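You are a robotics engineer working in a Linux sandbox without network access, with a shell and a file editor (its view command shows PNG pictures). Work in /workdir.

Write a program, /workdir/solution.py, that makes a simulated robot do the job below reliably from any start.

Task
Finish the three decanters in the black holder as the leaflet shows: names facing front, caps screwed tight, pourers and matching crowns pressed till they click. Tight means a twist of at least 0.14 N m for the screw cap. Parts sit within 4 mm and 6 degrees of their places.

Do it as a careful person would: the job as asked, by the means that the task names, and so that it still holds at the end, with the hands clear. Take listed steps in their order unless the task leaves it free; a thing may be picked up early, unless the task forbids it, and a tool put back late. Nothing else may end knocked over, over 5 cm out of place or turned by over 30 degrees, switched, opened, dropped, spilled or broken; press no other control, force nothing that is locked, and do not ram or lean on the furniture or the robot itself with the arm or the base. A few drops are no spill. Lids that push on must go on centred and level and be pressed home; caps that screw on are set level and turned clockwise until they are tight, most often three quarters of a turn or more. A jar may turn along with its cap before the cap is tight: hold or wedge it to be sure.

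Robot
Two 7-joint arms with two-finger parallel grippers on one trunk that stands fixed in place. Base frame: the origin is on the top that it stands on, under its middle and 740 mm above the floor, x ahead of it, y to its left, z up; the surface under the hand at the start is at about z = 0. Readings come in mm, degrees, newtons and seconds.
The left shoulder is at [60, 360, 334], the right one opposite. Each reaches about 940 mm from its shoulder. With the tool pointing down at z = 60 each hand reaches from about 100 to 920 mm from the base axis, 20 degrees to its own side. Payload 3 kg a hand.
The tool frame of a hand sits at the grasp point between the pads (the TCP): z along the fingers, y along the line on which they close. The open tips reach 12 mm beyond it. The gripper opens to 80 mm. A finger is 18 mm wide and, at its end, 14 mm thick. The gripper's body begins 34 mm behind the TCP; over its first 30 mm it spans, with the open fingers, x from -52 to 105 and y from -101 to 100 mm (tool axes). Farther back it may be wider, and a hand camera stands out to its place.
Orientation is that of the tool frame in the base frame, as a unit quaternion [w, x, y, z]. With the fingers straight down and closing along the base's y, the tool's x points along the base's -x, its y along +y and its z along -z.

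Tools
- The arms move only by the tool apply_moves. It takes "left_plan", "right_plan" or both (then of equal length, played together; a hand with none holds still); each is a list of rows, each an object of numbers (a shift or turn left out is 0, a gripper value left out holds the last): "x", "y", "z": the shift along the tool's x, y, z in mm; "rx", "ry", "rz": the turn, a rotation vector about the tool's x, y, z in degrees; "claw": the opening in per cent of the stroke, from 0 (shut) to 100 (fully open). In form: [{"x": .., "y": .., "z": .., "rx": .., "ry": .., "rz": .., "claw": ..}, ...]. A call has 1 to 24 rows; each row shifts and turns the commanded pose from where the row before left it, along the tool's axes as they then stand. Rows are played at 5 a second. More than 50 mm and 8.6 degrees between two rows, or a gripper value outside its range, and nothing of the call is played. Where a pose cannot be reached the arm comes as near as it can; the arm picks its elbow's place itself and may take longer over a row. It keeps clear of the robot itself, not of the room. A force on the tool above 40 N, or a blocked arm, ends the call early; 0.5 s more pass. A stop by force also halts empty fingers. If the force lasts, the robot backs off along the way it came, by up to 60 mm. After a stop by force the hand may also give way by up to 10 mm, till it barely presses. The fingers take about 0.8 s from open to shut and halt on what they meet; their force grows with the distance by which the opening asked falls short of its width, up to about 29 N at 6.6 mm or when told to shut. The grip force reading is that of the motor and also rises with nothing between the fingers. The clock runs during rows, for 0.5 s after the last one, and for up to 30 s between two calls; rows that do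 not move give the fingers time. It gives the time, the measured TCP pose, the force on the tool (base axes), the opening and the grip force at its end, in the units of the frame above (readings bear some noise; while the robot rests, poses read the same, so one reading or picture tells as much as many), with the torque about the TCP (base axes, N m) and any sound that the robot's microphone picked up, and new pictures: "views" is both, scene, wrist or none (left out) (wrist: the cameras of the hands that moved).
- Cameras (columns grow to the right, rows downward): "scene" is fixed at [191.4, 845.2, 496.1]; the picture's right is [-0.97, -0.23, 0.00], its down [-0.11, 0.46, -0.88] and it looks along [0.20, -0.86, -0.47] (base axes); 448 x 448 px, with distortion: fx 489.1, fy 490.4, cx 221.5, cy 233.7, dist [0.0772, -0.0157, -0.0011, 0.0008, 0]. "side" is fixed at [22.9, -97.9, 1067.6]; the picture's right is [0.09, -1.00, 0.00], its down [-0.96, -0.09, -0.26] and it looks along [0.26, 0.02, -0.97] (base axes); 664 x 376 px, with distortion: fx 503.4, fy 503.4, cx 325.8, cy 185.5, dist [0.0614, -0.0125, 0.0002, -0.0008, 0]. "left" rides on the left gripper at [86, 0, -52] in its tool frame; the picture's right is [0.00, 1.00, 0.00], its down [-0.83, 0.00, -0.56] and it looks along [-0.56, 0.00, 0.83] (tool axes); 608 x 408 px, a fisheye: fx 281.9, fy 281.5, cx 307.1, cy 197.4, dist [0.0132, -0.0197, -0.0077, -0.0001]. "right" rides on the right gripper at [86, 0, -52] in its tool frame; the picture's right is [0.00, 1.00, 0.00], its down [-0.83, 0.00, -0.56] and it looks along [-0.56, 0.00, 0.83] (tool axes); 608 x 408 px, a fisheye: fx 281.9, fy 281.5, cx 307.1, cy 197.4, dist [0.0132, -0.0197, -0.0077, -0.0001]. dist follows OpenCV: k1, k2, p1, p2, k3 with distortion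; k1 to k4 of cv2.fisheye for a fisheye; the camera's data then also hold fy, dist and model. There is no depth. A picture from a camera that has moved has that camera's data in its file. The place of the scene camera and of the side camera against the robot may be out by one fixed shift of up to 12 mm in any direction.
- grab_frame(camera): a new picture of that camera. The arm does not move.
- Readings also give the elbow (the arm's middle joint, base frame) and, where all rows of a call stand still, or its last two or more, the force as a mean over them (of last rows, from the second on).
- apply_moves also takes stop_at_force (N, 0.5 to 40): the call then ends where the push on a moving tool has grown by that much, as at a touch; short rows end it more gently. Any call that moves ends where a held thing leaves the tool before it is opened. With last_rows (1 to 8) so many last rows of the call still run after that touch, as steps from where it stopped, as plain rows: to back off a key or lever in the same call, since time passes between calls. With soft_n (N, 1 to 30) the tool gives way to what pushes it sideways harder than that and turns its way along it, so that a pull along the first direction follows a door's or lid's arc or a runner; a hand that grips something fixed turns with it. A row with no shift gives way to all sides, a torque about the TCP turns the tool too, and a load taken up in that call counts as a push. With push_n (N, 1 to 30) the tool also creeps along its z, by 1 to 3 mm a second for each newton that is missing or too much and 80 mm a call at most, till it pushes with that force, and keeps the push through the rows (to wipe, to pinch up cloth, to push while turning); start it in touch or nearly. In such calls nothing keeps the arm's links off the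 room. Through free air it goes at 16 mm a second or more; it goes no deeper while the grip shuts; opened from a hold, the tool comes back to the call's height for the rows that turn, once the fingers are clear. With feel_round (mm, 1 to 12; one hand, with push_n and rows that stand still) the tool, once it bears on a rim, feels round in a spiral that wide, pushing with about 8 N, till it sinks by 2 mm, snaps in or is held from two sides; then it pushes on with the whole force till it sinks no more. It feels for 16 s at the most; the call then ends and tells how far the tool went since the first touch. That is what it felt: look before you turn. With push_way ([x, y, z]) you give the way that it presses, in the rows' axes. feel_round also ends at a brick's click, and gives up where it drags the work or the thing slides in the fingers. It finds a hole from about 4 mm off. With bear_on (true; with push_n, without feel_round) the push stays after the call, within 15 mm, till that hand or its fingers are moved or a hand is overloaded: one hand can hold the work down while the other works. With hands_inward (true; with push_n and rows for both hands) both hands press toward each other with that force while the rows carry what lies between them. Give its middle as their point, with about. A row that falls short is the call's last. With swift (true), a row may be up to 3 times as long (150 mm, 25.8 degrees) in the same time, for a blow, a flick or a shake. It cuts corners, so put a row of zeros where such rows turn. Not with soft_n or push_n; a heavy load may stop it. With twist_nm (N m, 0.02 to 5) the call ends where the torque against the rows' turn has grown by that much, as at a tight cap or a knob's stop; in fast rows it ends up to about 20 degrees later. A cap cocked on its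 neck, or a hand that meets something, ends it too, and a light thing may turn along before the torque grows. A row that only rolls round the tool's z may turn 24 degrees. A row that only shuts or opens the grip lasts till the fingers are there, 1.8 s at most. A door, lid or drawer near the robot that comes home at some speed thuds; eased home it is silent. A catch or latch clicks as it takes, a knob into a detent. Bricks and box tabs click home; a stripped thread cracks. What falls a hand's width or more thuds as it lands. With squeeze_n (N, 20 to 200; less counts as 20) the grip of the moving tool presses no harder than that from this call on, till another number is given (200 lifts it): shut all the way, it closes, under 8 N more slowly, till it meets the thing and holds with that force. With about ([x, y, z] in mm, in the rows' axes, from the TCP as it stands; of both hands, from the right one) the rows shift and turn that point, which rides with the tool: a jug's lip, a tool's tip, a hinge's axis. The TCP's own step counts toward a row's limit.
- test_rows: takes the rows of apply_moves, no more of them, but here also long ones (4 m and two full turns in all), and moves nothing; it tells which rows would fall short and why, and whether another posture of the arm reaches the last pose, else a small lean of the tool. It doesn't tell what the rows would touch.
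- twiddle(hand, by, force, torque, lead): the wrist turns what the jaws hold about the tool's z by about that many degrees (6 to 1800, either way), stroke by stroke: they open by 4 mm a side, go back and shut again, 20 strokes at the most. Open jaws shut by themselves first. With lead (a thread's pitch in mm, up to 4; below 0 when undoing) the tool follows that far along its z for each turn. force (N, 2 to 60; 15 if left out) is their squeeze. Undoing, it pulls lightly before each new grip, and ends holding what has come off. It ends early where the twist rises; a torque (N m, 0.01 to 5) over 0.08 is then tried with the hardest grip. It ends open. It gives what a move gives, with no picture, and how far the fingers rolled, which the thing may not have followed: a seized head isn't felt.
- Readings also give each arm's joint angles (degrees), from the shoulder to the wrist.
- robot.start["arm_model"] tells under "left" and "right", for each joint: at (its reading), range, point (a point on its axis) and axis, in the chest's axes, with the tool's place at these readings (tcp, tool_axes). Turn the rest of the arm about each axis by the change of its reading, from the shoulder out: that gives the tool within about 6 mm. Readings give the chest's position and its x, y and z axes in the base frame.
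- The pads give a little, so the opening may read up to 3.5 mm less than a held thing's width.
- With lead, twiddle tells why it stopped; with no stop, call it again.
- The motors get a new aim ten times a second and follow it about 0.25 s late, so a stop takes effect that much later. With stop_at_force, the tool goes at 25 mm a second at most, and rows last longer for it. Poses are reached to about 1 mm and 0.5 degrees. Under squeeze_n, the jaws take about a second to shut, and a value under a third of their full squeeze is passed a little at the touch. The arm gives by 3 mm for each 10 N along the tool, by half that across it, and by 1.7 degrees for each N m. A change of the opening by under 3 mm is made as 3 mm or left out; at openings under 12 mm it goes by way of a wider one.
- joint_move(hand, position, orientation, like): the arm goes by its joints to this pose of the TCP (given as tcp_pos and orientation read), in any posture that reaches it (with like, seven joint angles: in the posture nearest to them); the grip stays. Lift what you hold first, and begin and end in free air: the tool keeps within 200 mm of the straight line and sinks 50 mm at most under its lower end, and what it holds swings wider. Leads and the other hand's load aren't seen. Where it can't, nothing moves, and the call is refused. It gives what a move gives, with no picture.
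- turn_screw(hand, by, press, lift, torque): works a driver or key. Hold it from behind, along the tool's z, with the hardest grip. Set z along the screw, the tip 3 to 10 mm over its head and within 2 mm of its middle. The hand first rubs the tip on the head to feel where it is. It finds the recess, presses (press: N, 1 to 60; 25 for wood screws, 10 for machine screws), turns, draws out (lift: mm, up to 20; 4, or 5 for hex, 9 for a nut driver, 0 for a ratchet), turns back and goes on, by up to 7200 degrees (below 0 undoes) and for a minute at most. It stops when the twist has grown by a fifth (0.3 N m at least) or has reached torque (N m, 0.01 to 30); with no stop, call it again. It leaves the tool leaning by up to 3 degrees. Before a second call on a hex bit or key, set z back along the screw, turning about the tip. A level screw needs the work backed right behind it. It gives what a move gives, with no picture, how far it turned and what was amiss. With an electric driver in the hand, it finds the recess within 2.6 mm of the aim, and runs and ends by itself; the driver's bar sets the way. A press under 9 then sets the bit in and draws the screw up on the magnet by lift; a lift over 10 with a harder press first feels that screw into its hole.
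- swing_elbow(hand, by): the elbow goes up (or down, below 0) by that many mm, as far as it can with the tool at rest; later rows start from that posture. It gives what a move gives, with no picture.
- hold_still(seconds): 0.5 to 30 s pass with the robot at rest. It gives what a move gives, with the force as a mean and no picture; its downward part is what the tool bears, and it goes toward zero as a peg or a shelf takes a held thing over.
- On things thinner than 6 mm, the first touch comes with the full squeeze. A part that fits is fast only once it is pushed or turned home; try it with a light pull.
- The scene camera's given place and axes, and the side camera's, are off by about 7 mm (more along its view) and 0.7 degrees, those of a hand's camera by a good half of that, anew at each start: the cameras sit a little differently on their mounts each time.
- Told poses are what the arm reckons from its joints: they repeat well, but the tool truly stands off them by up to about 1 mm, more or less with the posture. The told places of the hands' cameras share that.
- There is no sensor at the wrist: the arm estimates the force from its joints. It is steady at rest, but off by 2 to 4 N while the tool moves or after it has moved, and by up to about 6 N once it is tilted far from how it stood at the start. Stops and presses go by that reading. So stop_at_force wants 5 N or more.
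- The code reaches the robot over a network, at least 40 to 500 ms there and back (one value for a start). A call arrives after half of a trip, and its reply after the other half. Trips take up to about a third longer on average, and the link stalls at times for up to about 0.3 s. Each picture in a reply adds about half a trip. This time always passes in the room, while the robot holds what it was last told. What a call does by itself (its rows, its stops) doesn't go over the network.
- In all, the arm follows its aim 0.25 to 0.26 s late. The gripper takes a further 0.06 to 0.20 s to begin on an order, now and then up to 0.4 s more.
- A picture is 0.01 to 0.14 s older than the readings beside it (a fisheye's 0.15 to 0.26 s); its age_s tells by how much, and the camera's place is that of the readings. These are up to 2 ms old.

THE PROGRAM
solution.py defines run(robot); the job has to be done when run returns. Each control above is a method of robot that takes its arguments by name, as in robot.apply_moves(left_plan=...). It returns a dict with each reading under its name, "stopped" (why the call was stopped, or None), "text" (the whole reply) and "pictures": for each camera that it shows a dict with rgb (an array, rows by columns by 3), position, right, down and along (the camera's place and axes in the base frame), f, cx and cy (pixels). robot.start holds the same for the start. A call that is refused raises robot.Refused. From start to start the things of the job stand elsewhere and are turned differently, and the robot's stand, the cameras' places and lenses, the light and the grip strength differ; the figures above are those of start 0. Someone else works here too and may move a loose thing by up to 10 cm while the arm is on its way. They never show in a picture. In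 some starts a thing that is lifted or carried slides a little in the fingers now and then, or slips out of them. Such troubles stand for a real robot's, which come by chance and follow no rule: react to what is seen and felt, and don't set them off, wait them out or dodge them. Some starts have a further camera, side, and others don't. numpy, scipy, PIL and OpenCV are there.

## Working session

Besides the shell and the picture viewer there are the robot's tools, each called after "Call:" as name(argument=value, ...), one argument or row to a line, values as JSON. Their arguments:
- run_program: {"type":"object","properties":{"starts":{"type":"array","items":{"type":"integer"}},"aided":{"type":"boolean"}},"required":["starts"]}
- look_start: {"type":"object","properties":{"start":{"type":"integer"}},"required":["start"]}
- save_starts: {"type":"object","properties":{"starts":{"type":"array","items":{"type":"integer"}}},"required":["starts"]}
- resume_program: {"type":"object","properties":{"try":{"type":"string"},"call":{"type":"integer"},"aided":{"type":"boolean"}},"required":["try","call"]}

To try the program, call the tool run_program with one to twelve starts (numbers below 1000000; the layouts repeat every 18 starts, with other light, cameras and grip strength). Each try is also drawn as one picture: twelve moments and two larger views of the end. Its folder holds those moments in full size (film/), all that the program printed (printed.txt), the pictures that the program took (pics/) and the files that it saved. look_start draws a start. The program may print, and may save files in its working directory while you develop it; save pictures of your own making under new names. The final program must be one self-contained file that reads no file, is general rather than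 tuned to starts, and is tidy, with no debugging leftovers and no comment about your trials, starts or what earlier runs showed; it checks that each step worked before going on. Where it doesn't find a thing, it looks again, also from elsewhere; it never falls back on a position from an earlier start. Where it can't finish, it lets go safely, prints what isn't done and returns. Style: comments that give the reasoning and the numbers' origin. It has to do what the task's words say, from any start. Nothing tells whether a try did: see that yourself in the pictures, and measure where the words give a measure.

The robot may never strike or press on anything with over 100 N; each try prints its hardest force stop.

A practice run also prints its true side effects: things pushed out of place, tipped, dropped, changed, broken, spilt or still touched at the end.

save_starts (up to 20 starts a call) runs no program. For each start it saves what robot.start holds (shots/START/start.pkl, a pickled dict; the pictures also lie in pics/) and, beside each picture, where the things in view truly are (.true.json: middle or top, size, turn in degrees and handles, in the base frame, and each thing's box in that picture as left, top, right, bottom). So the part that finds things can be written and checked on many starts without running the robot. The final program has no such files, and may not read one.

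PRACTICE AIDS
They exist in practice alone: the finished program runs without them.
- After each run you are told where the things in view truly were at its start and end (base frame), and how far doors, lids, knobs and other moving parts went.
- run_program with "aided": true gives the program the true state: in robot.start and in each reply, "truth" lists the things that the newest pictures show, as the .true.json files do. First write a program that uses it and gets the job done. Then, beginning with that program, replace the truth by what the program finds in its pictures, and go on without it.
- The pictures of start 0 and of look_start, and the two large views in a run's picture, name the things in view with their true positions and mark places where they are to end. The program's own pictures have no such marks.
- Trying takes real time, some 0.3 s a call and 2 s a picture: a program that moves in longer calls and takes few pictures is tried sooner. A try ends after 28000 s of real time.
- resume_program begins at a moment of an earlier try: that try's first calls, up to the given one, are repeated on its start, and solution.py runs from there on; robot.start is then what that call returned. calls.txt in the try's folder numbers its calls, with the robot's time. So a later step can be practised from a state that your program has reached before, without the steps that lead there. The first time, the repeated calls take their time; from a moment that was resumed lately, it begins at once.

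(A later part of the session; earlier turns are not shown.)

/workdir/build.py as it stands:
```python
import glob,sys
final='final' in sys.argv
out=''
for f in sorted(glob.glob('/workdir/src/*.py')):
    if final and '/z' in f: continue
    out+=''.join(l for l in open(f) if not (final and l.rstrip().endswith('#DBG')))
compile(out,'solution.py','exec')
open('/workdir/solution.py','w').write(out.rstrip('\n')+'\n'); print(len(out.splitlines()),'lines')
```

```bash
cd /workdir; cat runs/035_start86/printed.txt; grep -n "does not get down" runs/035_start86/log.txt | head; n=$(grep -n "does not get down" runs/035_start86/log.txt | head -1 | cut -d: -f1); sed -n "$((n-16)),$((n+24))p" runs/035_start86/log.txt | cut -c1-330
```

```text
the hand does not get down to the collar
done
166:SETBACK the hand does not get down to the collar
   . #128 233 r apply 1x{claw:70.0}  at [294.7, 169.2, 135.4] j [43, 28, 19, 112, 17, 54, -128] F [0.6, 0.7, 1.3] T [-0.15, 0.09, 0.09] w 55.7  
   . #129 235 r apply 4x{x:-8.1,y:0.1,z:-16.9}  at [293.7, 168.9, 211.0] j [41, 21, 20, 111, 17, 62, -126] F [1.0, 0.5, 0.7] T [-0.19, 0.13, 0.11] w 55.7  
   . view 25 real 437 s
   . #132 238 r joint   at [428.9, 173.9, 269.8] j [56, 21, -1, 100, 1, 60, -125] F [1.1, 0.1, 0.5] T [-0.06, 0.2, 0.03] w 55.7  
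   . view 26 real 441 s
name 1.40
mounted red decanter like 1.0 | at [295.3, 169.9, 76.0] yaw 0.0 true [294.0, 169.0, 76.0] yaw -90.0 tilt 0
   cheapest 0.69
pick collar right yaw -135 lean -10 tilt 0 opening 62 | at [341.5, 339.3, 6.0] true [342.0, 339.0, 6.0] yaw -47.0 tilt 0
   . #135 248 r joint   at [341.7, 339.1, 79.6] j [70, 51, -1, 82, -5, 38, -152] F [-0.1, -0.2, 1.8] T [0.14, 0.17, 0.07] w 55.7  
   . #136 249 r apply 1x{claw:77.5}  at [341.7, 339.1, 79.8] j [70, 50, -1, 82, -5, 38, -152] F [-0.1, -0.3, 1.7] T [0.15, 0.14, 0.07] w 61.8  
   . view 27 real 461 s
refit by [1.  0.2 0. ] like 1.0 | at [342.5, 339.5, 6.0] true [342.0, 339.0, 6.0] yaw -47.0 tilt 0
   . #139 253 r apply 2x{x:-2.6,y:0.3,z:17.3} {'stop_at_force': 9} at [342.2, 339.8, 45.3] j [69, 55, -1, 80, -6, 36, -152] F [0.6, 0.5, 1.5] T [0.0, 0.09, 0.05] w 61.8  
   . #140 254 r apply 1x{x:-3.1,y:0.4,z:17.7} {'stop_at_force': 9} at [342.4, 339.3, 27.1] j [69, 57, -1, 80, -6, 35, -152] F [1.3, 0.0, 2.2] T [0.04, 0.26, 0.06] w 61.8  
   . #141 256 r apply 1x{x:-1.9,y:-0.1,z:11.7} {'stop_at_force': 9} at [342.9, 340.0, 25.4] j [69, 57, 0, 80, -6, 34, -152] F [0.8, 0.4, 3.1] T [0.03, 0.36, 0.06] w 61.8 stopped in row 1 (right hand): the force on the tool changed by as much as was asked; the commanded pose now lies on the row's line, as far along as the tool go
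SETBACK the hand does not get down to the collar
   . #142 257 r apply 5x{x:1.4,z:-7.9}  at [343.8, 338.9, 65.2] j [68, 52, 0, 82, -7, 37, -152] F [0.4, 1.2, 0.8] T [-0.08, 0.08, -0.01] w 61.8  
   . #143 260 r joint   at [340.8, 348.5, 121.8] j [64, 51, 6, 73, -3, 53, -79] F [0.3, -0.5, 0.9] T [0.12, 0.17, 0.12] w 61.8  
   . #144 263 r joint   at [329.7, 348.0, 190.3] j [61, 50, 10, 64, 3, 69, -6] F [0.3, 0.4, 0.6] T [-0.02, 0.03, 0.04] w 61.8  
   . #145 265 r joint   at [315.8, 336.0, 269.9] j [57, 48, 14, 56, 8, 84, 66] F [0.6, 0.1, 0.2] T [-0.05, 0.13, 0.0] w 61.8  
   . view 28 real 481 s
   . #148 269 r joint   at [363.9, 291.5, 267.6] j [58, 37, 8, 74, 4, 73, 2] F [0.0, 0.9, 0.1] T [-0.14, 0.15, 0.1] w 61.8  
   . #149 272 r joint   at [412.6, 225.2, 270.3] j [57, 27, 2, 91, -1, 63, -61] F [1.0, 1.4, 1.3] T [-0.11, 0.27, 0.05] w 61.8  
   . view 29 real 491 s
   . #152 276 r joint   at [575.1, -67.2, 574.4] j [33, -5, -3, 95, -1, 70, -30] F [-0.2, 0.0, 1.0] T [0.1, 0.09, 0.17] w 61.8  {'LIKE': [28.0, -5.0, 1.0, 95.0, -0.0, 70.0, -30.0]}
   . #153 278 r joint   at [439.6, -358.8, 783.8] j [0, -37, 0, 100, 0, 77, 0] F [0.6, -0.9, 0.1] T [0.31, 0.16, -0.01] w 61.8  
   . #154 280 l joint   at [497.4, 422.3, 525.3] j [-7, -33, -1, 128, 0, 64, -68] F [1.0, 0.2, -0.9] T [-0.04, 0.03, 0.01] w 80.0  
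   . #155 283 l joint   at [407.3, 457.7, 270.4] j [-17, -29, 1, 157, 1, 52, -137] F [1.3, -0.4, 0.5] T [0.12, 0.09, -0.01] w 80.0  
   . view 30 real 505 s
search [('collar', 1.0, [296.0, 381.0, 6.0])]
   . #158 288 l joint   at [497.4, 419.4, 525.8] j [-8, -33, 0, 128, 0, 64, -68] F [-0.7, 1.3, -1.4] T [-0.25, -0.23, -0.12] w 80.0  
   . #159 291 l joint   at [439.6, 359.8, 784.6] j [0, -37, 0, 99, 0, 78, 0] F [0.7, 1.1, -2.0] T [-0.15, -0.1, -0.29] w 80.0  
   . #160 293 r joint   at [560.6, 8.5, 514.1] j [35, -5, 2, 107, 0, 51, 2] F [-0.1, -0.2, 1.2] T [0.16, 0.17, 0.11] w 61.8  
   . #161 295 r joint   at [258.3, 271.0, 154.2] j [73, 27, 0, 114, -2, 24, 5] F [0.6, 0.5, 0.4] T [0.13, 0.14, 0.06] w 61.8  
   . view 31 real 519 s
   . #164 300 r joint   at [338.3, 344.1, 155.8] j [66, 49, 3, 70, -2, 61, -66] F [0.2, -0.1, 0.8] T [0.0, 0.11, 0.06] w 61.8  
   . view 32 real 526 s
   . #167 305 r joint   at [601.5, 10.5, 550.3] j [34, 6, 1, 85, -1, 69, -33] F [0.2, 0.2, 1.7] T [0.06, -0.03, 0.14] w 61.8  
   . #168 307 r joint   at [439.2, -359.1, 784.2] j [0, -37, 0, 100, 0, 77, 0] F [0.1, -1.0, 0.5] T [0.31, 0.13, 0.06] w 61.8  
   . #169 310 l joint   at [528.1, 436.3, 452.9] j [-11, -23, 1, 128, 4, 62, -82] F [-0.8, 0.8, -0.5] T [-0.06, -0.16, -0.01] w 80.0  
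```

```bash
cd /workdir; python3 build.py final; cat solution.py | sed -n 1,500p
```

```text
1724 lines
"""Finish three decanters in their holder, as the leaflet shows.

The leaflet's order is kept: decanters, collars, pourers, screw caps, crowns.
Everything is found with the two hand cameras, which are first calibrated on the
holder. Each part is measured again just before it is gripped, and once more in
the fingers, together with its seat, just before it goes on. Heights, clicks, the
twist and a last look tell whether a step has worked.

Lengths are in mm, angles in degrees, forces in N. A pose is a 4 x 4 matrix in the
base frame; a thing's pose sits in the middle of its foot, with z along its axis.
"""
import heapq
import itertools
from collections import Counter, namedtuple
from contextlib import suppress
from functools import lru_cache

import cv2
import numpy as np
from scipy import ndimage, optimize
from scipy.sparse.csgraph import dijkstra
from scipy.spatial.transform import Rotation

Y, Z = np.eye(3)[1:]
CROSS = np.cross(np.eye(3), np.eye(3)[:, None])   # CROSS @ a @ b is the cross product of a and b


class Setback(Exception):
    """A step has not worked; the text says why."""


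class Refusal(Setback):
    """The robot has refused a call, and nothing has moved."""


class Slipped(Setback):
    def __init__(self, part):
        super().__init__(f'the {part} has slipped out of the fingers')
        self.part = part


# ------------------------------------------------------------------ geometry

def spin(axis, degrees):
    """Rotation matrix about a unit axis, or a stack of them for an array of angles."""
    k = CROSS @ axis
    t = np.radians(degrees)[..., None, None]
    return np.eye(3) + np.sin(t) * k + (1 - np.cos(t)) * (k @ k)


def frame(at=(0, 0, 0), turn=np.eye(3)):
    pose = np.eye(4)
    pose[:3, :3], pose[:3, 3] = turn, at
    return pose


def nudge(six):
    """The pose for a shift and a rotation vector."""
    return frame(six[:3], Rotation.from_rotvec(six[3:], degrees=True).as_matrix())


def turn_vector(turn):
    return Rotation.from_matrix(turn).as_rotvec(degrees=True)


def inverse(pose):
    return frame(-pose[:3, 3] @ pose[:3, :3], pose[:3, :3].T)


def carried(pose, points):
    return points @ pose[:3, :3].T + pose[:3, 3]


def raised(pose, by):
    return frame(by * Z) @ pose


def apart(a, b):
    """Distance between two poses, seen from above."""
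    return float(np.linalg.norm(a[:2, 3] - b[:2, 3]))


def tilt(pose):
    return float(np.degrees(np.arccos(np.clip(pose[2, 2], -1, 1))))


def heading(direction):
    return float(np.degrees(np.arctan2(direction[1], direction[0])))


def unit(v):
    return v / (np.linalg.norm(v, axis=-1, keepdims=True) + 1e-12)


def tool_turn(yaw, lean=0):
    """Fingers down, the camera looking towards yaw; a lean swings the fingers that way too."""
    return spin(Z, yaw) @ spin(Y, -lean) @ np.diag([-1.0, 1.0, -1.0])


def lathe(*profile, sides=40):
    """Corner points of a round solid from (radius, height) pairs."""
    a = np.arange(sides) * 2 * np.pi / sides
    return np.vstack([np.c_[r * np.cos(a), r * np.sin(a), np.full(sides, z)] for r, z in profile])


def block(corner, *profile):
    """Corner points of a solid with rounded uprights from (half x, half y, height) triples."""
    a = np.radians([0, 22.5, 45, 67.5, 90])
    layers = [np.c_[hx + corner * (np.cos(a) - 1), hy + corner * (np.sin(a) - 1), np.full(5, z)]
              for hx, hy, z in profile]
    return np.vstack([layer * [sx, sy, 1] for layer in layers for sx in (1, -1) for sy in (1, -1)])


def box(xs, ys, zs):
    return np.array(list(itertools.product(xs, ys, zs)), float)


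def skin(xs, ys, zs, step):
    """Points all over the faces of a box."""
    spans = np.array([xs, ys, zs], float)
    grid = box(*(np.linspace(a, b, int(np.ceil(abs(b - a) / step)) + 1) for a, b in spans))
    return grid[(grid[:, :, None] == spans).any((1, 2))]


# -------------------------------------------------------------------- things

# For clearances and lines of sight a convex piece is wrapped in planes with these normals.
FACETS = unit(np.vstack([lathe((1, 0), sides=16), lathe((1, 1), (1, -1), sides=8), Z, -Z]))

POCKET_PITCH = 110   # between the holder's three pockets
RACK_PITCH = 55      # between the pourers in their rack
LEAFLET_LEAN = 36    # back from the upright

# Each thing as convex pieces, measured from its outline in pictures taken all round it.
SHAPES = {
    'decanter': [np.vstack([block(6.5, (24.3, 24.3, 0), (25.8, 25.8, 2), (25.8, 25.8, 101), (25.3, 25.3, 103.5),
                                  (24.4, 24.4, 105)), lathe((13, 110))]),
                 lathe((12.5, 106), (12.5, 136))],
    'collar': [lathe((20.5, 0), (20.9, 0.4), (20.9, 11.6), (20.5, 12))],
    'pourer': [lathe((12, 11), (12, 20.9)), lathe((7.6, 20.9), (6.2, 26.2)), lathe((7.7, 0), (9, 11))],
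    'cap': [lathe((16.1, 0), (16.6, 0.5), (16.6, 33), (16, 34.5), (14.8, 35.2))],
    'crown': [lathe((20.4, 0), (20.8, 0.4), (20.8, 42), (19.6, 44.1), (17.5, 45), (10, 46.5), (1, 47))],
    'holder': [box((-41.9, 41.9), (-185.2, 185.2), (0, 5.7))]
              + [box((-38.4, 38.4), (y - 40.5, y + 40.5), (5.7, 28.1)) for y in (-POCKET_PITCH, 0, POCKET_PITCH)],
    'rack': [block(1, (22, 85.5, 0), (22, 85.5, 14))],
    'leaflet': [box((0, 150), (-210, 210), (0, 327))],   # with the stand behind it
}
# The rims of the openings, and the pourer's shoulder.
MOUTHS = {'decanter': [], 'collar': [lathe((13, 0)), lathe((13, 12))], 'pourer': [lathe((4.5, 26.2))],
          'cap': [lathe((12.5, 0))], 'crown': [lathe((16.5, 0))]}
POURER_RINGS = MOUTHS['pourer'] + [lathe((12, 20.9))]

# For each kind of part, in the leaflet's order: the TCP's height over its foot, the width read
# when it is gripped there, and the opening that passes it; the height of its waist, by which it
# is taken when it has fallen, and the tilt from which it drops onto its foot (three quarters of
# that at which it tips). Then the height of its foot where it would meet the rim of its seat,
# where it comes to rest inside, and where it is home; these were felt with the hand.
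Step = namedtuple('Step', 'grip width opening waist steady rim rest home')
STEPS = {
    'decanter': Step(124, 23.4, 56, 122, 17, 31, 8, 8),
    'collar': Step(14, 40.2, 62, 6, 55, 144, 114, 114),
    'pourer': Step(27, 22.4, 42, 16, 17, 144, 133.5, 132),
    'cap': Step(28, 32.2, 52, 20, 26, 159, 134.5, 128),
    'crown': Step(34, 40.6, 60, 26, 26, 163, 127, 126),
}


class Thing:
    """Something in the room: its kind, colour and shape, and where it is believed to be."""

    def __init__(self, kind, colour=None, pose=np.eye(4), pieces=None):
        self.kind, self.colour, self.pose = kind, colour, pose
        self.named = 0.0   # for a decanter: how sure it is that the name is on its x faces
        self.tried = 0     # how often a hand has gone for it
        self.pieces = SHAPES[kind] if pieces is None else pieces
        self.planes = np.array([(piece @ FACETS.T).max(0) for piece in self.pieces])
        self.corners = np.vstack(self.pieces)
        self.heart = (self.corners.min(0) + self.corners.max(0)) / 2
        self.length = self.pieces[0][:, 2].max()   # of its body
        self.size = np.linalg.norm(self.corners - self.heart, axis=1).max()

    def __str__(self):
        return f'{self.colour} {self.kind}' if self.kind in ('decanter', 'crown') else self.kind

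    @property
    def middle(self):
        return carried(self.pose, self.heart)

    @property
    def fallen(self):
        return tilt(self.pose) > 10

    def resting(self, spot, turn, height=0):
        """Its pose in some turn, with its middle over a spot and its lowest point at a height."""
        return frame([*(spot - turn[:2] @ self.heart), height - (self.corners @ turn[2]).min()], turn)

    def distance(self, point):
        """How far a point is from each piece, at the least."""
        return (FACETS @ ((point - self.pose[:3, 3]) @ self.pose[:3, :3]) - self.planes).max(1)

    def crossed(self, eye, points, margin):
        """Where the lines from the eye (0) to the points (1) enter each piece; inf if they don't."""
        back = inverse(self.pose)
        eye = carried(back, eye)
        slope = (carried(back, points) - eye) @ FACETS.T + 1e-9
        entries = []
        for heights in self.planes + margin - eye @ FACETS.T:
            hits = heights / slope
            enter, leave = np.where(slope < 0, hits, 0).max(1), np.where(slope > 0, hits, np.inf).min(1)
            entries.append(np.where(enter < leave, enter, np.inf))
        return np.array(entries)


def fixture(xs, ys, zs, pose=np.eye(4)):
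    return Thing('fixture', 'pale', pose, [box(xs, ys, zs)])


def clearance(points, radii, things, enough=40.0):
    """The smallest gap between some balls and some things, counted up to `enough`."""
    centre = points.mean(0)
    span = (np.linalg.norm(points - centre, axis=1) + radii).max()
    for thing in things:
        near = thing.planes[thing.distance(centre) < span + enough]
        if len(near):
            heights = FACETS @ thing.pose[:3, :3].T @ (points - thing.pose[:3, 3]).T
            enough = min(enough, *(((heights - planes[:, None]).max(0) - radii).min() for planes in near))
    return enough


# ---------------------------------------------------------------------- arms

# The hand in tool axes. The outer sizes are the data sheet's; pictures of the hand show that
# only a narrow spine (camera in front, a small block behind) stands out from the flat body.
HAND_BOXES = [((-27, 27), (-103, 103), (-112, -34)),
              ((-53, 108), (-18, 18), (-95, -42)),
              ((-55, 55), (-90, 90), (-148, -108))]
HAND_SKIN = np.vstack([skin(*b, step=16) for b in HAND_BOXES])
TIP = 12    # the finger tips reach this far beyond the TCP
EMPTY = 6   # fingers that close further hold nothing: the thinnest grip, a collar's ends, is 12


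def finger_boxes(opening):
    """Slim tips and thicker roots."""
    return [((-half, half), (side * opening / 2, side * (opening / 2 + thick)), zs)
            for side in (1, -1) for half, thick, zs in ((9.5, 15, (-8, TIP)), (11, 27, (-34, -8)))]


def finger_skin(opening):
    return np.vstack([skin(*b, step=7) for b in finger_boxes(opening)])


def angle_about(axis, u, v):
    """The turn about the axis that takes u towards v."""
    return np.degrees(np.arctan2((v @ (CROSS @ axis) * u).sum(-1), (u * v).sum(-1) - (u @ axis) * (v @ axis)))


def two_turns(a, b, u, v, sign):
    """The angles about the square axes b, then a, that take u to v; sign picks one of two."""
    along_a, along_b = v @ a, u @ b
    across = sign * np.sqrt((v * v).sum(-1) - along_a ** 2 - along_b ** 2)
    between = along_a[..., None] * a + along_b[..., None] * b + across[..., None] * (CROSS @ a @ b)
    return angle_about(a, between, v), angle_about(b, u, between)


class Chain:
    """One arm's kinematics, from the model that the robot gives."""

    def __init__(self, start, side):
        model = start['arm_model'][side]
        chest = frame(start['chest position'], np.array(start['chest axes']).T)
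        self.zero, self.range = np.array(model['at']), np.array(model['range'])
        self.range[3, 1] -= 5   # with the elbow bent all the way, the wrist meets the arm's own column
        self.points = carried(chest, np.array(model['point']))
        self.axes = unit(np.array(model['axis']) @ chest[:3, :3].T)
        self.tool = chest @ frame(model['tcp'], np.array(model['tool_axes']).T)

    def forward(self, joints):
        """The tool's pose, and a point and the direction of each joint's axis."""
        moved, points, axes = np.eye(4), [], []
        for point, axis, angle in zip(self.points, self.axes, joints - self.zero):
            points.append(carried(moved, point))
            axes.append(moved[:3, :3] @ axis)
            turn = spin(axis, angle)
            moved = moved @ frame(point - turn @ point, turn)
        return moved @ self.tool, points, axes

    def links(self, joints):
        """Balls (middles, radii) that cover the arm from the shoulder to the wrist."""
        tool, p, a = self.forward(joints)
        forearm = a[4] * ((p[3] - p[4]) @ a[4])
        balls = [(p[0] + (p[2] - p[0]) * s, 68) for s in (0.35, 0.65, 0.95)]
        balls += [(p[4] + forearm * s, 60) for s in (0.85, 0.65)]
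        balls += [(carried(tool, -back * Z), 52) for back in (165, 210, 250)]
        for side in (1, -1):
            balls += [(p[0] + side * 55 * a[1], 72), (p[3] + side * 50 * a[3], 65), (p[4] + side * 62 * a[5], 60),
                      (p[4] + forearm * 0.2 + side * 55 * a[5], 55),
                      (p[4] + forearm * 0.45 + side * 30 * a[5], 55)]
        return np.array([b[0] for b in balls]), np.array([b[1] for b in balls], float)

    def postures(self, pose, last):
        """All joint settings that reach a pose, for some settings of the last joint.

        With the last joint given, the wrist's place fixes the elbow's bend; the two wrist
        joints and the three shoulder joints then follow, each group in two ways.
        """
        axes, (shoulder, elbow, wrist) = self.axes, self.points[[0, 3, 4]]
        last = last - self.zero[6]
        moved = pose @ inverse(self.tool)
        turn = moved[:3, :3] @ spin(axes[6], -last)
        reach = carried(moved, self.points[6]) + turn @ (wrist - self.points[6]) - shoulder
        upper, lower = shoulder - elbow, wrist - elbow
        found = []
        with np.errstate(invalid='ignore'):
            bend = np.arccos((upper @ upper + lower @ lower - (reach ** 2).sum(1))
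                             / (2 * np.linalg.norm(upper) * np.linalg.norm(lower)))
            d4 = angle_about(axes[3], lower, upper) % 360 - np.degrees(bend)
            unbend = spin(axes[3], -d4)
            for wrist_way in (1, -1):
                d5, d6 = two_turns(axes[4], axes[5], -np.einsum('nij,ni->nj', turn, reach),
                                   unbend @ upper - lower, wrist_way)
                rest = turn @ spin(axes[5], -d6) @ spin(axes[4], -d5) @ unbend
                for shoulder_way in (1, -1):
                    d1, d2 = two_turns(axes[0], axes[1], np.broadcast_to(axes[2], reach.shape),
                                       rest @ axes[2], shoulder_way)
                    d3 = angle_about(axes[2], axes[3],
                                     spin(axes[1], -d2) @ spin(axes[0], -d1) @ rest @ axes[3])
                    found.append(np.c_[d1, d2, d3, d4, d5, d6, last])
        centre = self.range.mean(1)
        found = (np.vstack(found) + self.zero - centre + 180) % 360 - 180 + centre
        return found[self.play(found).min(1) > 3]

    def play(self, joints):
        """How far each joint is from the nearer end of its range."""
        return np.minimum(joints - self.range[:, 0], self.range[:, 1] - joints)

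    def strain(self, joints):
        """Low for an upright elbow, an untwisted wrist and joints well inside their ranges.

        From such a posture straight moves leave the elbow where it is; near a joint's end, or
        at full stretch, the robot swings the elbow sideways to get on.
        """
        joints = np.atleast_2d(joints)
        cramped = (np.clip(1 - self.play(joints) / 22, 0, 1) ** 2).sum(1)
        stretched = np.clip(1 - joints[:, 3] / 70, 0, 1) ** 2
        return 6 * cramped + 20 * stretched + (joints[:, 2] / 70) ** 2 + (joints[:, 4] / 50) ** 2

    def easiest(self, pose, near=None):
        """The least strained posture for a pose, close to another if one is given; or None."""
        last = np.arange(*self.range[6], 3.0)
        for _ in range(2):   # coarse, then fine: with the upper arm upright, a little changes much
            found = self.postures(pose, last)
            if not len(found):
                return None
            cost = self.strain(found) + (0 if near is None else (((found - near) / 40) ** 2).sum(1))
            best = found[np.argmin(cost)]
            last = best[6] + np.linspace(-3, 3, 41)
        return best


class Arm:
    """One arm: its latest readings and the ways it moves."""

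    def __init__(self, robot, side):
        self.robot, self.side = robot, side
        self.chain = Chain(robot.start, side)
        self.outward = np.sign(self.chain.points[0, 1])
        self.heard = ''
        self.opening = 80        # what the fingers were last opened to
        self.held = None         # the part in the fingers
        self.hold = None         # and its pose in tool axes
        self.barred = []         # postures that it failed to get to
        self.note(robot.start)
        self.aim = self.pose     # the commanded pose, on which rows build

        # The camera's pose in tool axes. Pictures are placed by the tool's pose, like the moves.
        picture = robot.start['pictures'][side]
        self.mount = inverse(self.pose) @ frame(picture['position'],
                                                np.c_[picture['right'], picture['down'], picture['along']])

        # The arm's foot and column stay where they are. The robot keeps 20 mm off the foot's rear block.
        shoulder = self.chain.points[0]
        stand = frame(shoulder * [1, 1, 0])
        self.foot = Thing('foot', 'pale', stand, [box((-150, 22), (-96, 96), (0, 22)),
                                                  box((-175, 0), (-100, 100), (0, 130))])
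        self.column = Thing('column', 'pale', stand, [lathe((75, 0), (68, 150), (66, 380), sides=16)])
        # While the other arm works, this one rests high up.
        tool = frame(shoulder + [380, 0, 450], tool_turn(0, 40))
        self.rest = self.chain.easiest(tool)
        balls = [middle + 1.02 * radius * FACETS for middle, radius in zip(*self.chain.links(self.rest))]
        self.resting = Thing('arm', pieces=balls + [carried(tool, box(*b)) for b in HAND_BOXES + finger_boxes(80)])

    @property
    def at_rest(self):
        return np.abs(self.joints - self.rest).max() < 2

    def note(self, reply):
        w, x, y, z = reply[f'{self.side}_orientation']
        self.pose = frame(reply[f'{self.side}_tcp_pos'], Rotation.from_quat([x, y, z, w]).as_matrix())
        self.joints = np.array(reply[f'{self.side}_joint angles'], float)
        self.width = reply[f'{self.side}_gripper_width']
        self.stopped = reply.get('stopped')
        self.heard += f' {reply.get("heard") or ""}'
        if self.held:
            self.held.pose = self.pose @ self.hold

    def call(self, control, **arguments):
        try:
            reply = getattr(self.robot, control)(**arguments)
        except self.robot.Refused as refusal:
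            raise Refusal(f'{control} was refused: {refusal}') from None
        self.note(reply)
        if self.held and (self.width < EMPTY or 'left the tool' in (self.stopped or '')):
            lost, self.held, self.aim = self.held, None, self.pose
            raise Slipped(lost)
        return reply

    def play(self, rows, **options):
        return self.call('apply_moves', **{f'{self.side}_plan': rows}, **options)

    def rows_to(self, goal, step):
        """Equal rows along the straight line from the commanded pose (8.6 degrees is the limit)."""
        shift = goal[:3, 3] - self.aim[:3, 3]
        turn = turn_vector(self.aim[:3, :3].T @ goal[:3, :3])
        count = int(np.ceil(max(np.linalg.norm(shift) / step, np.linalg.norm(turn) / 8, 1)))
        axes, rows = self.aim[:3, :3], []
        for _ in range(count):
            row = np.r_[shift @ axes, turn] / count
            rows.append(dict(zip(('x', 'y', 'z', 'rx', 'ry', 'rz'), row.tolist())))
            axes = axes @ Rotation.from_rotvec(row[3:], degrees=True).as_matrix()
        return rows

    def glide(self, goal, step=40, **options):
        """Move straight to a pose. False if a touch or anything else ended the move early."""
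        rows = self.rows_to(goal, step)
        for first in range(0, len(rows), 24):
            reply = self.play(rows[first:first + 24], **options)
            if self.stopped or any('out of reach' in key for key in reply):
                self.aim = self.pose
                return False
        self.aim = goal
        return True

    def assume(self, joints):
        """Go by the joints to a posture. False if the arm was stopped."""
        goal = self.chain.forward(joints)[0]
        x, y, z, w = Rotation.from_matrix(goal[:3, :3]).as_quat().tolist()
        self.call('joint_move', hand=self.side, position=goal[:3, 3].tolist(),
                  orientation=[w, x, y, z], like=joints.tolist())
        self.aim = self.pose if self.stopped else goal
        return not self.stopped

    def swing(self, joints, halvings=2):
        """One leg of a way. If the arm meets something it goes back, and the leg's end is barred.

        With a load, the robot refuses long legs that pass near a straight wrist, but takes their halves.
        """
        start = self.joints
        try:
            arrived = self.assume(joints)
        except Refusal:
            if not halvings or not self.held:
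                self.barred.append(joints)
                raise
            for goal in ((start + joints) / 2, joints):
                self.swing(goal, halvings - 1)
            return
        if not arrived:
            self.barred.append(joints)
            self.assume(start)
            raise Setback(f'the {self.side} arm met something on its way')

    def shuns(self, joints):
        """Whether a posture is close to a barred one; the way to rest is always worth another try."""
        return any(np.abs(joints - barred).max() < 8 < np.abs(joints - self.rest).max() for barred in self.barred)

    def jaws(self, opening):
        self.opening = opening or self.opening
        self.play([{'claw': opening / 0.8}])   # the stroke is 80 mm

    def look(self):
        """A picture from the hand's camera, after a rest longer than the picture's age."""
        self.call('hold_still', seconds=0.5)
        reply = self.robot.grab_frame(camera=self.side)
        return View(reply['pictures'][self.side], self)


# -------------------------------------------------------------------- vision

# How strongly a pixel has each colour. The channels are scaled so that the table is (1, 1, 1).
TONES = {
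    'red': lambda r, g, b: np.minimum(r - g, r + b - 2 * g) / 2,
    'green': lambda r, g, b: g - np.maximum(r, b),
    'blue': lambda r, g, b: (b - np.maximum(r, g)) / 2,
    'gold': lambda r, g, b: np.minimum(r, g) - b + np.clip(g - 1.3, 0, 0.4),   # it may glare
    'wood': lambda r, g, b: np.minimum(r - b, 2 * b - 0.8 * r),                # far less vivid than gold
    'pale': lambda r, g, b: np.min([2 * b - r - g, 3 * np.minimum(r, g) - 2.1 * b, g - 0.42], 0),
    'black': lambda r, g, b: 1 - (r + g + b) / 3,
}
# A pixel counts as having a colour if its tone passes this share of its brightness.
SHARES = {'red': 0.15, 'green': 0.2, 'blue': 0.15, 'gold': 0.3, 'wood': 0.28, 'pale': 0.1, 'black': 1.0}
```

```bash
cd /workdir; sed -n 500,920p solution.py
```

```text
SHARES = {'red': 0.15, 'green': 0.2, 'blue': 0.15, 'gold': 0.3, 'wood': 0.28, 'pale': 0.1, 'black': 1.0}


class View:
    """One picture from a hand's fisheye camera."""

    def __init__(self, picture, arm):
        self.arm, self.tool, self.raw = arm, arm.pose, picture['rgb']
        self.focal = np.array([picture['f'], picture['fy']])
        self.centre = np.array([picture['cx'], picture['cy']])
        self.angles = np.linspace(0, 1.25, 500)   # off the lens's axis, in radians
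        self.radii = self.angles * np.polyval([*picture['dist'][3::-1], 1], self.angles ** 2)
        self.light = np.median(self.raw, axis=2).astype(np.float32)   # this fades most in a hollow
        self.tones = {}

        # The picture ends at a circle 58 degrees off the axis, and the hand hides a part of it.
        rows, columns = self.raw.shape[:2]
        pixels = np.mgrid[1:columns:3, 1:rows:3].T
        rays = self.rays(pixels.reshape(-1, 2))
        hand = Thing('hand', pose=arm.pose, pieces=[box(*b) for b in HAND_BOXES[:1] + finger_boxes(arm.width)])
        free = np.isinf(hand.crossed(self.eye, self.eye + rays, 1.5)).all(0) & (rays @ self.camera[:3, 2] > 0.53)
        self.free = cv2.resize(free.reshape(pixels.shape[:2]).astype(np.uint8), (columns, rows),
                               interpolation=cv2.INTER_NEAREST) > 0
        self.free[:3] = self.free[-3:] = self.free[:, :3] = self.free[:, -3:] = False

        # Exposure and colour cast vary: most of what lies below the hand is table.
        below = self.raw[1::3, 1::3].reshape(-1, 3)[free & (rays[:, 2] < -0.6)].astype(np.float32) + 1
        light = below.mean(1)
        table = below[(light > 0.6 * np.percentile(light, 75)) & (below.min(1) > 0.5 * below.max(1))]
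        self.white = np.median(table / table.mean(1, keepdims=True), axis=0) * np.median(table.mean(1))

    @property
    def camera(self):
        return self.tool @ self.arm.mount

    @property
    def eye(self):
        return self.camera[:3, 3]

    def project(self, points, camera=None):
        local = carried(inverse(self.camera if camera is None else camera), points)
        across = np.hypot(local[..., 0], local[..., 1]) + 1e-9
        radius = np.interp(np.arctan2(across, local[..., 2]), self.angles, self.radii)
        return self.centre + self.focal * local[..., :2] * (radius / across)[..., None]

    def rays(self, pixels):
        flat = (pixels - self.centre) / self.focal
        angle = np.interp(np.linalg.norm(flat, axis=-1), self.radii, self.angles)[..., None]
        return np.concatenate([unit(flat) * np.sin(angle), np.cos(angle)], -1) @ self.camera[:3, :3].T

    def tone(self, colour):
        """The colour's strength in each pixel, and whether it is enough to count."""
        if colour not in self.tones:
            rgb = cv2.GaussianBlur(self.raw / self.white.astype(np.float32), (0, 0), 0.6)
            tone = TONES[colour](*np.moveaxis(rgb, 2, 0))
            if colour == 'gold':   # a collar's flat top can glare till red and green burn out
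                tone = np.maximum(tone, np.clip((self.raw[..., :2].min(2) - np.float32(238)) / 12, -1, 0.5))
            self.tones[colour] = tone, tone > SHARES[colour] * np.clip(rgb.mean(2), 0.3, 1.0)
        return self.tones[colour]

    @staticmethod
    def sample(image, pixels, smooth=0):
        return ndimage.map_coordinates(image, [pixels[..., 1], pixels[..., 0]], order=smooth, mode='nearest')

    def first_hit(self, points, things):
        """Where the lines from the eye (0) through the points (1) first meet a thing; inf if never."""
        first = np.full(len(points), np.inf)
        for thing in things:
            towards = thing.middle - self.eye
            if (np.linalg.norm(np.cross(unit(points - self.eye), towards), axis=1) < thing.size + 3).any():
                first = np.minimum(first, thing.crossed(self.eye, points, 1.5).min(0))
        return first

    def shows(self, points, others=()):
        """Which points are in the picture and hidden neither by the hand nor by other things."""
        return self.sample(self.free, self.project(points)) & (self.first_hit(points, others) > 1)

    def outline(self, thing, others=(), rings=()):
        """Visible points on a thing's outline, their pixels, and the outward normals there.

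        If `rings` on its surface are given, they count too, and so do all its inner outlines.
        """
        ahead = unit(thing.middle - self.eye)
        right = unit(np.cross(ahead, [0.31, 0.57, 0.76]))   # any direction off the line of sight
        axes = np.array([right, np.cross(ahead, right), ahead])
        points, tangents = [], []
        for index, piece in enumerate([*thing.pieces[:TRACED.get(thing.kind)], *rings]):
            corners = carried(thing.pose, piece)
            local = (corners - self.eye) @ axes.T
            flat = (local[:, :2] / np.maximum(local[:, 2:], 1) * self.focal).astype(np.float32)
            loop = cv2.convexHull(flat, returnPoints=False)[:, 0]
            loop = np.r_[loop, loop[0]]
            run = np.r_[0, np.cumsum(np.linalg.norm(np.diff(flat[loop], axis=0), axis=1))]
            marks = np.linspace(0, run[-1], int(np.clip(run[-1] / 3, 24, 200)), endpoint=False)
            on = np.stack([np.interp(marks, run, corners[loop, k]) for k in range(3)], 1)
            along = np.diff(corners[loop], axis=0)[np.searchsorted(run, marks, 'right') - 1]
            if rings:
                clear = (thing.crossed(self.eye, on, -0.7) > 1).all(0)
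            else:
                clear = np.isinf(np.delete(thing.crossed(self.eye, on, 0.7), index, axis=0)).all(0)
            points.append(on[clear])
            tangents.append(unit(along[clear]))
        points, tangents = np.vstack(points), np.vstack(tangents)
        seen = self.shows(points, others)
        pixels = self.project(points[seen])
        along = unit(self.project(points[seen] + 0.1 * tangents[seen]) - pixels)
        return points[seen], pixels, np.c_[along[:, 1], -along[:, 0]]

    def edges(self, thing, others, reach):
        """Where the thing really ends, within `reach` pixels of its expected outline.

        The cameras smear colour over a few pixels but keep brightness sharp. So the colour has
        to fade across an edge, and the step in brightness then places it. A pourer takes on
        the colour of what is near it, so it goes by brightness alone, its inner edges too.
        Returns outline points, edge pixels, normals and weights.
        """
        grey = thing.kind == 'pourer'
        points, pixels, normals = self.outline(thing, others, POURER_RINGS if grey else ())
        steps = np.arange(-reach - 3, reach + 3.1, 0.5)
        line = pixels[:, None] + steps[:, None] * normals[:, None]
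        sideways = np.c_[-normals[:, 1], normals[:, 0]][:, None]
        tone, dark = (np.mean([self.sample(self.tone(colour)[0], line + k * sideways, 1) for k in (-1, 0, 1)], 0)
                      for colour in (thing.colour, 'black'))
        fall, contrast = (ndimage.gaussian_filter1d(profile, 1.0, axis=1, order=1)[:, 5:-5]
                          for profile in (-tone, dark))
        fades = 2 if grey else np.clip(np.minimum(tone[:, :-10], tone[:, :-10] - tone[:, 10:]) / 0.1, 0, 1)
        strength = np.abs(contrast) + (0 if grey else np.maximum(fall, 0))
        trust = strength * fades * self.sample(self.free, line[:, 10:]) * np.exp(-0.3 * (steps[5:-5] / reach) ** 2)
        peaks = (strength[:, 1:-1] >= strength[:, :-2]) & (strength[:, 1:-1] > strength[:, 2:])
        best = np.argmax(trust[:, 1:-1] * peaks, axis=1) + 1
        each = np.arange(len(best))
        before, peak, after = (strength[each, best + k] for k in (-1, 0, 1))
        offset = steps[best + 5] + 0.25 * (before - after) / np.minimum(before - 2 * peak + after, -1e-6)
        weight = np.clip(trust[each, best] / 0.06, 0, 1) * peaks[each, best - 1]
        good = weight > 0.15
        return points[good], (pixels + offset[:, None] * normals)[good], normals[good], weight[good]


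# Only a decanter's body is coloured; its neck is clear glass.
TRACED = {'decanter': 1}


def fit(thing, views, sway, others=(), reaches=(6, 3, 2), pivot=None, mounts=()):
    """Move a thing until its outline lies on the edges in the views.

    `sway` says how far it may plausibly be off, along and about the axes of the pivot, or
    its own (0: not at all). The camera mounts of the arms in `mounts` are adjusted along with
    it. The last unknown is a swelling of the whole outline, as blur and glare cause it.
    Returns the number of edge points that agree with the result to within a pixel.
    """
    pivot = thing.pose if pivot is None else pivot
    within, mounted = inverse(pivot) @ thing.pose, [arm.mount for arm in mounts]
    scale = np.r_[sway, [6, 6, 6, 1, 1, 1] * len(mounts), 0.4].astype(float)
    state, loose = np.zeros(len(scale)), np.flatnonzero(scale)

    def apply(values):
        thing.pose = pivot @ nudge(values[:6]) @ within
        for k, arm in enumerate(mounts):
            arm.mount = mounted[k] @ nudge(values[6 * k + 6:6 * k + 12])

    def misses(values):
        apply(values)
        return np.concatenate([((view.project(carried(thing.pose, points)) - pixels) * normals).sum(1)
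                               for view, points, pixels, normals in found]) - values[-1]

    for reach in reaches:
        found, trust = [], []
        for view in views:
            points, pixels, normals, weight = view.edges(thing, others, reach)
            found.append((view, carried(inverse(thing.pose), points), pixels, normals))
            trust.append(weight)
        miss = misses(state)
        slopes = np.stack([(misses(state + 0.02 * np.eye(len(state))[k]) - miss) / 0.02 for k in loose], 1)
        step = np.zeros(len(loose))
        for spread in np.geomspace(reach, max(0.4, reach / 6), 6):   # ever less heed for stray edges
            weight = np.concatenate(trust) / (1 + ((miss + slopes @ step) / spread) ** 2)
            step = -np.linalg.solve(slopes.T * weight @ slopes + np.diag(scale[loose] ** -2),
                                    slopes.T @ (weight * miss) + state[loose] / scale[loose] ** 2)
        state[loose] += step
        miss = misses(state)
    return int((np.abs(miss) < 1).sum())


# The table as a map with 4 mm cells, over all that the arms reach.
MAP = np.stack(np.meshgrid(np.arange(-40, 700, 4.0), np.arange(-640, 660, 4.0), indexing='ij'), -1)


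def on_map(spot):
    return (MAP[0, 0] < spot).all() and (spot < MAP[-1, -1]).all()


def find_slab(views, colour, height, inner, outer, yaws):
    """The best pose for a coloured rectangle on the table, and how well it matches (up to 1).

    `inner` and `outer` are (x from, x to, half width): the colour is in the first and
    not in the rest of the second.
    """
    points = np.dstack([MAP, np.full(MAP.shape[:2], height)])
    votes, counts = np.zeros(MAP.shape[:2]), 1e-3
    for view in views:
        pixels = view.project(points)
        seen = view.sample(view.free, pixels)
        votes, counts = votes + (view.sample(view.tone(colour)[1], pixels) & seen), counts + seen
    share = (votes / counts).astype(np.float32)
    cells = np.stack(np.meshgrid(*[np.arange(-260, 261, 4.0)] * 2, indexing='ij'), -1)
    best = (-1, None)
    for yaw in yaws:
        x, y = np.moveaxis(cells @ spin(Z, yaw)[:2, :2], 2, 0)
        within, around = ((x > a) & (x < b) & (np.abs(y) < half) for a, b, half in (inner, outer))
        around &= ~within
        match = cv2.filter2D(share, -1, within / within.sum() - around / around.sum(),
                             borderType=cv2.BORDER_REPLICATE)
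        if match.max() > best[0]:
            best = (match.max(), frame([*MAP.reshape(-1, 2)[match.argmax()], 0], spin(Z, yaw)))
    return best[1], float(best[0])


def likeness(thing, views, others=()):
    """How well the thing's colour fills its outline and stops there: 1 at best, None if unseen."""
    scores, weights = [], []
    for view in views:
        points, pixels, normals = view.outline(thing, others)
        if thing.kind == 'pourer':   # its foot may be in the shade
            head = (points - thing.pose[:3, 3]) @ thing.pose[:3, 2] > 10.5
            points, pixels, normals = points[head], pixels[head], normals[head]
        middle, range_ = view.project(thing.middle), np.linalg.norm(thing.middle - view.eye)
        if len(points) < 10 or np.linalg.norm(normals.mean(0)) > 0.7:   # only one side shows
            continue
        has = view.tone(thing.colour)[1]
        inward = (0.17,) if thing.kind == 'collar' else (0.17, 0.4)     # a collar is a ring
        inside = np.mean([view.sample(has, pixels + (middle - pixels) * f) for f in inward])
        beside = pixels + normals * (2 + 3 * view.focal[0] / range_)
        alike = [other for other in others if other.colour == thing.colour]
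        bare = np.isinf(view.first_hit(view.eye + view.rays(beside), alike))
        scores.append(inside - (view.sample(has, beside) & bare).sum() / max(bare.sum(), 1))
        weights.append(len(points) / range_)
    return float(np.average(scores, weights=weights)) if scores else None


def blob_spots(thing, views, others):
    """Places on the table where a patch of the thing's colour and about its size was seen."""
    spots = []
    height = thing.middle[2]
    alike = [other for other in others if other.colour == thing.colour]
    for view in views:
        mask = (view.tone(thing.colour)[1] & view.free).astype(np.uint8)
        mask[rows, columns] = np.isinf(view.first_hit(view.eye + view.rays(np.c_[columns, rows]), alike))
        _, _, stats, centres = cv2.connectedComponentsWithStats(mask)
        for area, ray in zip(stats[1:, cv2.CC_STAT_AREA], view.rays(centres[1:])):
            range_ = (height - view.eye[2]) / min(ray[2], -1e-3)
            spot = (view.eye + range_ * ray)[:2]
            share = area / (np.pi * (thing.size * view.focal[0] / range_) ** 2)
            if 0.12 < share < 1.5 and on_map(spot):
                spots.append(spot)
    groups = []
    for spot in spots:
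        group = next((g for g in groups if np.linalg.norm(g[0] - spot) < 0.4 * thing.size), None)
        if group is None:
            groups.append([spot])
        else:
            group.append(spot)
    return [np.median(group, axis=0) for group in groups]


def settle(thing, views, others, yaws=(0, 30, 60)):
    """Fit a standing thing from afar; a square one from several turns, of which the best is kept."""
    square, start, tries = thing.kind == 'decanter', thing.pose, []
    for yaw in yaws if square else (0,):
        thing.pose = start @ frame(turn=spin(Z, yaw))
        tries.append((fit(thing, views, (15, 15, 0, 0, 0, 20 * square), others, (14, 8, 4, 2)), thing.pose))
    thing.pose = max(tries, key=lambda pair: pair[0])[1]


def silhouette_test(part, view, others):
    """A function that counts the pixels of a part's colour in its silhouette, less those without.

    Openings are dark and so left out: they tell the ends apart. A decanter's neck is pale.
    The count is given as a share of the area of a ball round the part.
    """
    radius = part.size * view.focal[0] / np.linalg.norm(part.middle - view.eye)
    step = min(radius / 25, 2)
    ticks = np.arange(-2.2 * radius, 2.2 * radius, step)
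    pixels = view.project(part.middle) + np.stack(np.meshgrid(ticks, ticks), -1).reshape(-1, 2)
    ahead = view.eye + view.rays(pixels) * (np.linalg.norm(part.middle - view.eye) - part.size / 2)
    colours = [part.colour if index < TRACED.get(part.kind, 9) else 'pale' for index in range(len(part.pieces))]
    light = view.sample(view.light, pixels, 1)
    gains = {}
    for colour in set(colours):
        alike = [other for other in others if other.colour == colour]
        counts = view.shows(ahead, others) & np.isinf(view.first_hit(ahead, alike))
        has = view.sample(view.tone(colour)[1], pixels) & counts
        if part.kind == 'decanter':   # its labels break up the colour
            has = ndimage.binary_closing(has.reshape(len(ticks), -1), iterations=4).ravel()
        elif has.any():
            has &= light > 0.55 * np.percentile(light[has], 70)
        gains[colour] = (counts * (2.0 * has - 1)).reshape(len(ticks), -1) * step ** 2 / (np.pi * radius ** 2)

    def count(pose):
        canvas = np.zeros((len(ticks), len(ticks)), np.uint8)
        eye = carried(inverse(pose), view.eye)
        facing = [rim for rim in MOUTHS[part.kind] if (eye[2] - rim[0, 2]) * (rim[0, 2] - part.heart[2]) > 0]
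        layers = [(piece, list(gains).index(colour) + 1) for piece, colour in zip(part.pieces, colours)]
        for points, label in layers[::-1] + [(rim, 0) for rim in facing]:
            cells = (view.project(carried(pose, points)) - pixels[0]) / step
            cv2.fillConvexPoly(canvas, cv2.convexHull((16 * cells).astype(np.int32)), label, shift=4)
        return sum(gain[canvas == label].sum() for label, gain in enumerate(gains.values(), 1))
    return count


def end_evidence(part, views, others):
    """Above 0 if a part's two ends are as its pose has them, below 0 if they are swapped.

    A cap's or crown's open end is at most half as bright as its rim, the closed one at least
    0.6 times. A decanter's foot is coloured in its middle, where the other end has the glass neck.
    """
    evidence, mouth = 0.0, MOUTHS[part.kind][0][0, 0] if MOUTHS[part.kind] else 10
    for view, (height, way) in itertools.product(views, ((0, -1), (part.length - 1, 1))):
        rim = carried(part.pose, lathe((mouth + 2, height)))
        disc = carried(part.pose, lathe((0.35 * mouth, height), (0.7 * mouth, height)))
        if way * unit(view.eye - rim.mean(0)) @ part.pose[:3, 2] < 0.2 or not view.shows(rim, others).all():
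            continue
        if part.kind == 'decanter':
            evidence += way * (1 - 2 * view.sample(view.tone(part.colour)[1], view.project(disc)).mean())
        else:
            inner, outer = (np.median(view.sample(view.light, view.project(ring), 1)) for ring in (disc, rim))
            evidence += way * np.clip((inner / (outer + 1) - 0.55) / 0.25, -1, 1)
    return evidence


def locate(part, views, others):
    """Find the pose of a part near its present place, whichever way it has fallen."""
    tests = [silhouette_test(part, view, others) for view in views if view.shows(part.middle[None])[0]]
    square = part.kind == 'decanter'   # only then does the roll about its axis matter

    def pose(values):
        x, y, height, slant, yaw, *roll = values   # nothing that it could lie on is higher than the holder
        return part.resting((x, y), spin(Z, yaw) @ spin(Y, slant) @ spin(Z, sum(roll)), min(abs(height), 30))

    def misfit(values):   # of two like poses, the one that rests on the table is the likelier
        return 0.002 * min(abs(values[2]), 10) - sum(test(pose(values)) for test in tests) / max(len(tests), 1)

    def improved(values, shift, turn, rounds):
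        steps = np.diag([shift] * 3 + [turn] * (len(values) - 3))
        return optimize.minimize(misfit, values, method='Nelder-Mead', options={
            'initial_simplex': [values, *(values + steps)], 'maxfev': rounds, 'xatol': 0.3, 'fatol': 0.001}).x

    rough = improved(np.r_[part.middle[:2], 0, 45, 0], 0.4 * part.size, 50, 100)
    angles = [(0, 90, 180), range(0, 360, 30), (0, 45)] if square else [range(0, 181, 30), range(0, 360, 30)]
    turns = [turn for turn in itertools.product(*angles) if turn[0] % 180 or sum(turn[1:]) < 90]
    starts = sorted((np.r_[rough[:3], turn] for turn in turns), key=misfit)[:10]
    best = min((improved(start, 0.15 * part.size, 15, 100) for start in starts), key=misfit)
    part.pose = pose(best)
    swapped = part.pose @ frame(part.length * Z, spin(Y, 180))
    lowest = carried(swapped, part.corners)[:, 2].min()   # a standing decanter's neck would be 26 under the table
    if (part.kind in ('decanter', 'cap', 'crown') and lowest > -13 and end_evidence(part, views, others) < 0
            or part.kind == 'collar' and tilt(part.pose) > 90):   # a collar's two ends are alike
        best = np.r_[carried(swapped, part.heart)[:2], max(lowest, 0), best[3] + 180, best[4], -best[5:]]
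    best = improved(best, 1.5, 6, 150)
    part.pose = pose(best)
    if part.kind == 'pourer':
        # When it stands, its shaded foot has the table's colour and is missing from the silhouette.
        # Its edges tell: an upright pose then has twice as many of them, and otherwise fewer.
        upright = Thing(part.kind, part.colour, part.resting(best[:2], np.eye(3)))
        fallen = fit(part, views, (0.5, 0.5, 0.3, 2, 2, 2), others, (4, 3, 2), frame(part.middle))
        if fit(upright, views, (3, 3, 0, 0, 0, 0), others, (8, 4, 2)) > 1.3 * fallen:
            part.pose = upright.pose


def search(kind, colour, views, others, place):
    """Things of a kind on the table, as (likeness, thing); `place` is settle or locate."""
    found = []
    for spot in blob_spots(Thing(kind, colour), views, others):
        thing = Thing(kind, colour, frame([*spot, 0]))
        if clearance(thing.middle[None], 0, others) > 0 and (likeness(thing, views, others) or 0) > 0.05:
            place(thing, views, others)
            found.append((likeness(thing, views, others) or 0, thing))
    return found


def name_evidence(decanter, views, others):
    """Above 0 if the name is on the decanter's x faces, below 0 if on its y faces; 1 is ample.

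    The name runs in gold down the middle of two opposite faces. From 39 to 55 mm above the
    foot the other two are plain. The strips beside the name show the bare glass for comparison.
    """
    evidence = 0.0
    for view, quarter in itertools.product(views, range(4)):
        face = decanter.pose @ frame(turn=spin(Z, 90 * quarter))
        strips = [carried(face, box([26], across, np.arange(39, 56, 2)))
                  for across in (np.arange(-7, 8, 2), (-18, -16, 16, 18))]
        sight = view.eye - strips[0].mean(0)
        facing = unit(sight) @ face[:3, 0]
        if facing < 0.25 or not view.shows(np.vstack(strips), others).all():
            continue
        tone, has = view.tone(decanter.colour)
        middle, bare = (view.project(strip) for strip in strips)
        if view.sample(has, bare).mean() > 0.8:
            kept = view.sample(tone, middle, 1).mean() / view.sample(tone, bare, 1).mean()
            named = np.clip((0.77 - kept) / 0.2, -1, 1)
            evidence += named * (-1) ** quarter * facing * 400 / max(np.linalg.norm(sight), 250)
    return evidence


# ---------------------------------------------------------------------- room

COLOURS = ('red', 'blue', 'green')   # the leaflet's order of the decanters, from left to right
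NEEDED = ([(kind, colour) for kind in ('decanter', 'crown') for colour in COLOURS]
          + 3 * [('collar', 'gold'), ('pourer', 'pale'), ('cap', 'gold')])
LIKELY = 0.5    # a part scores 0.7 or more in likeness, other patches of colour 0.4 at most
GONE = 0.3      # a part scores 0.45 even in a poor view, the bare place 0.2 at most
MARGIN = 18     # kept all round the arm on its way
# The holder is screwed to the bench. Seen from it, in x, y and z: the wall behind, the one on
# the right, and the equipment on the next bench to the left.
SURROUNDINGS = [((455, 500), (-900, 900), (0, 1500)), ((-600, 500), (-650, -600), (0, 1500)),
                ((70, 500), (670, 1200), (0, 330))]
SAFE_HEIGHT = 410   # with the TCP this high the hand passes over everything, the leaflet too


class Room:
    """Where everything is, how to get an arm past it, and how to look for what is missing."""
```

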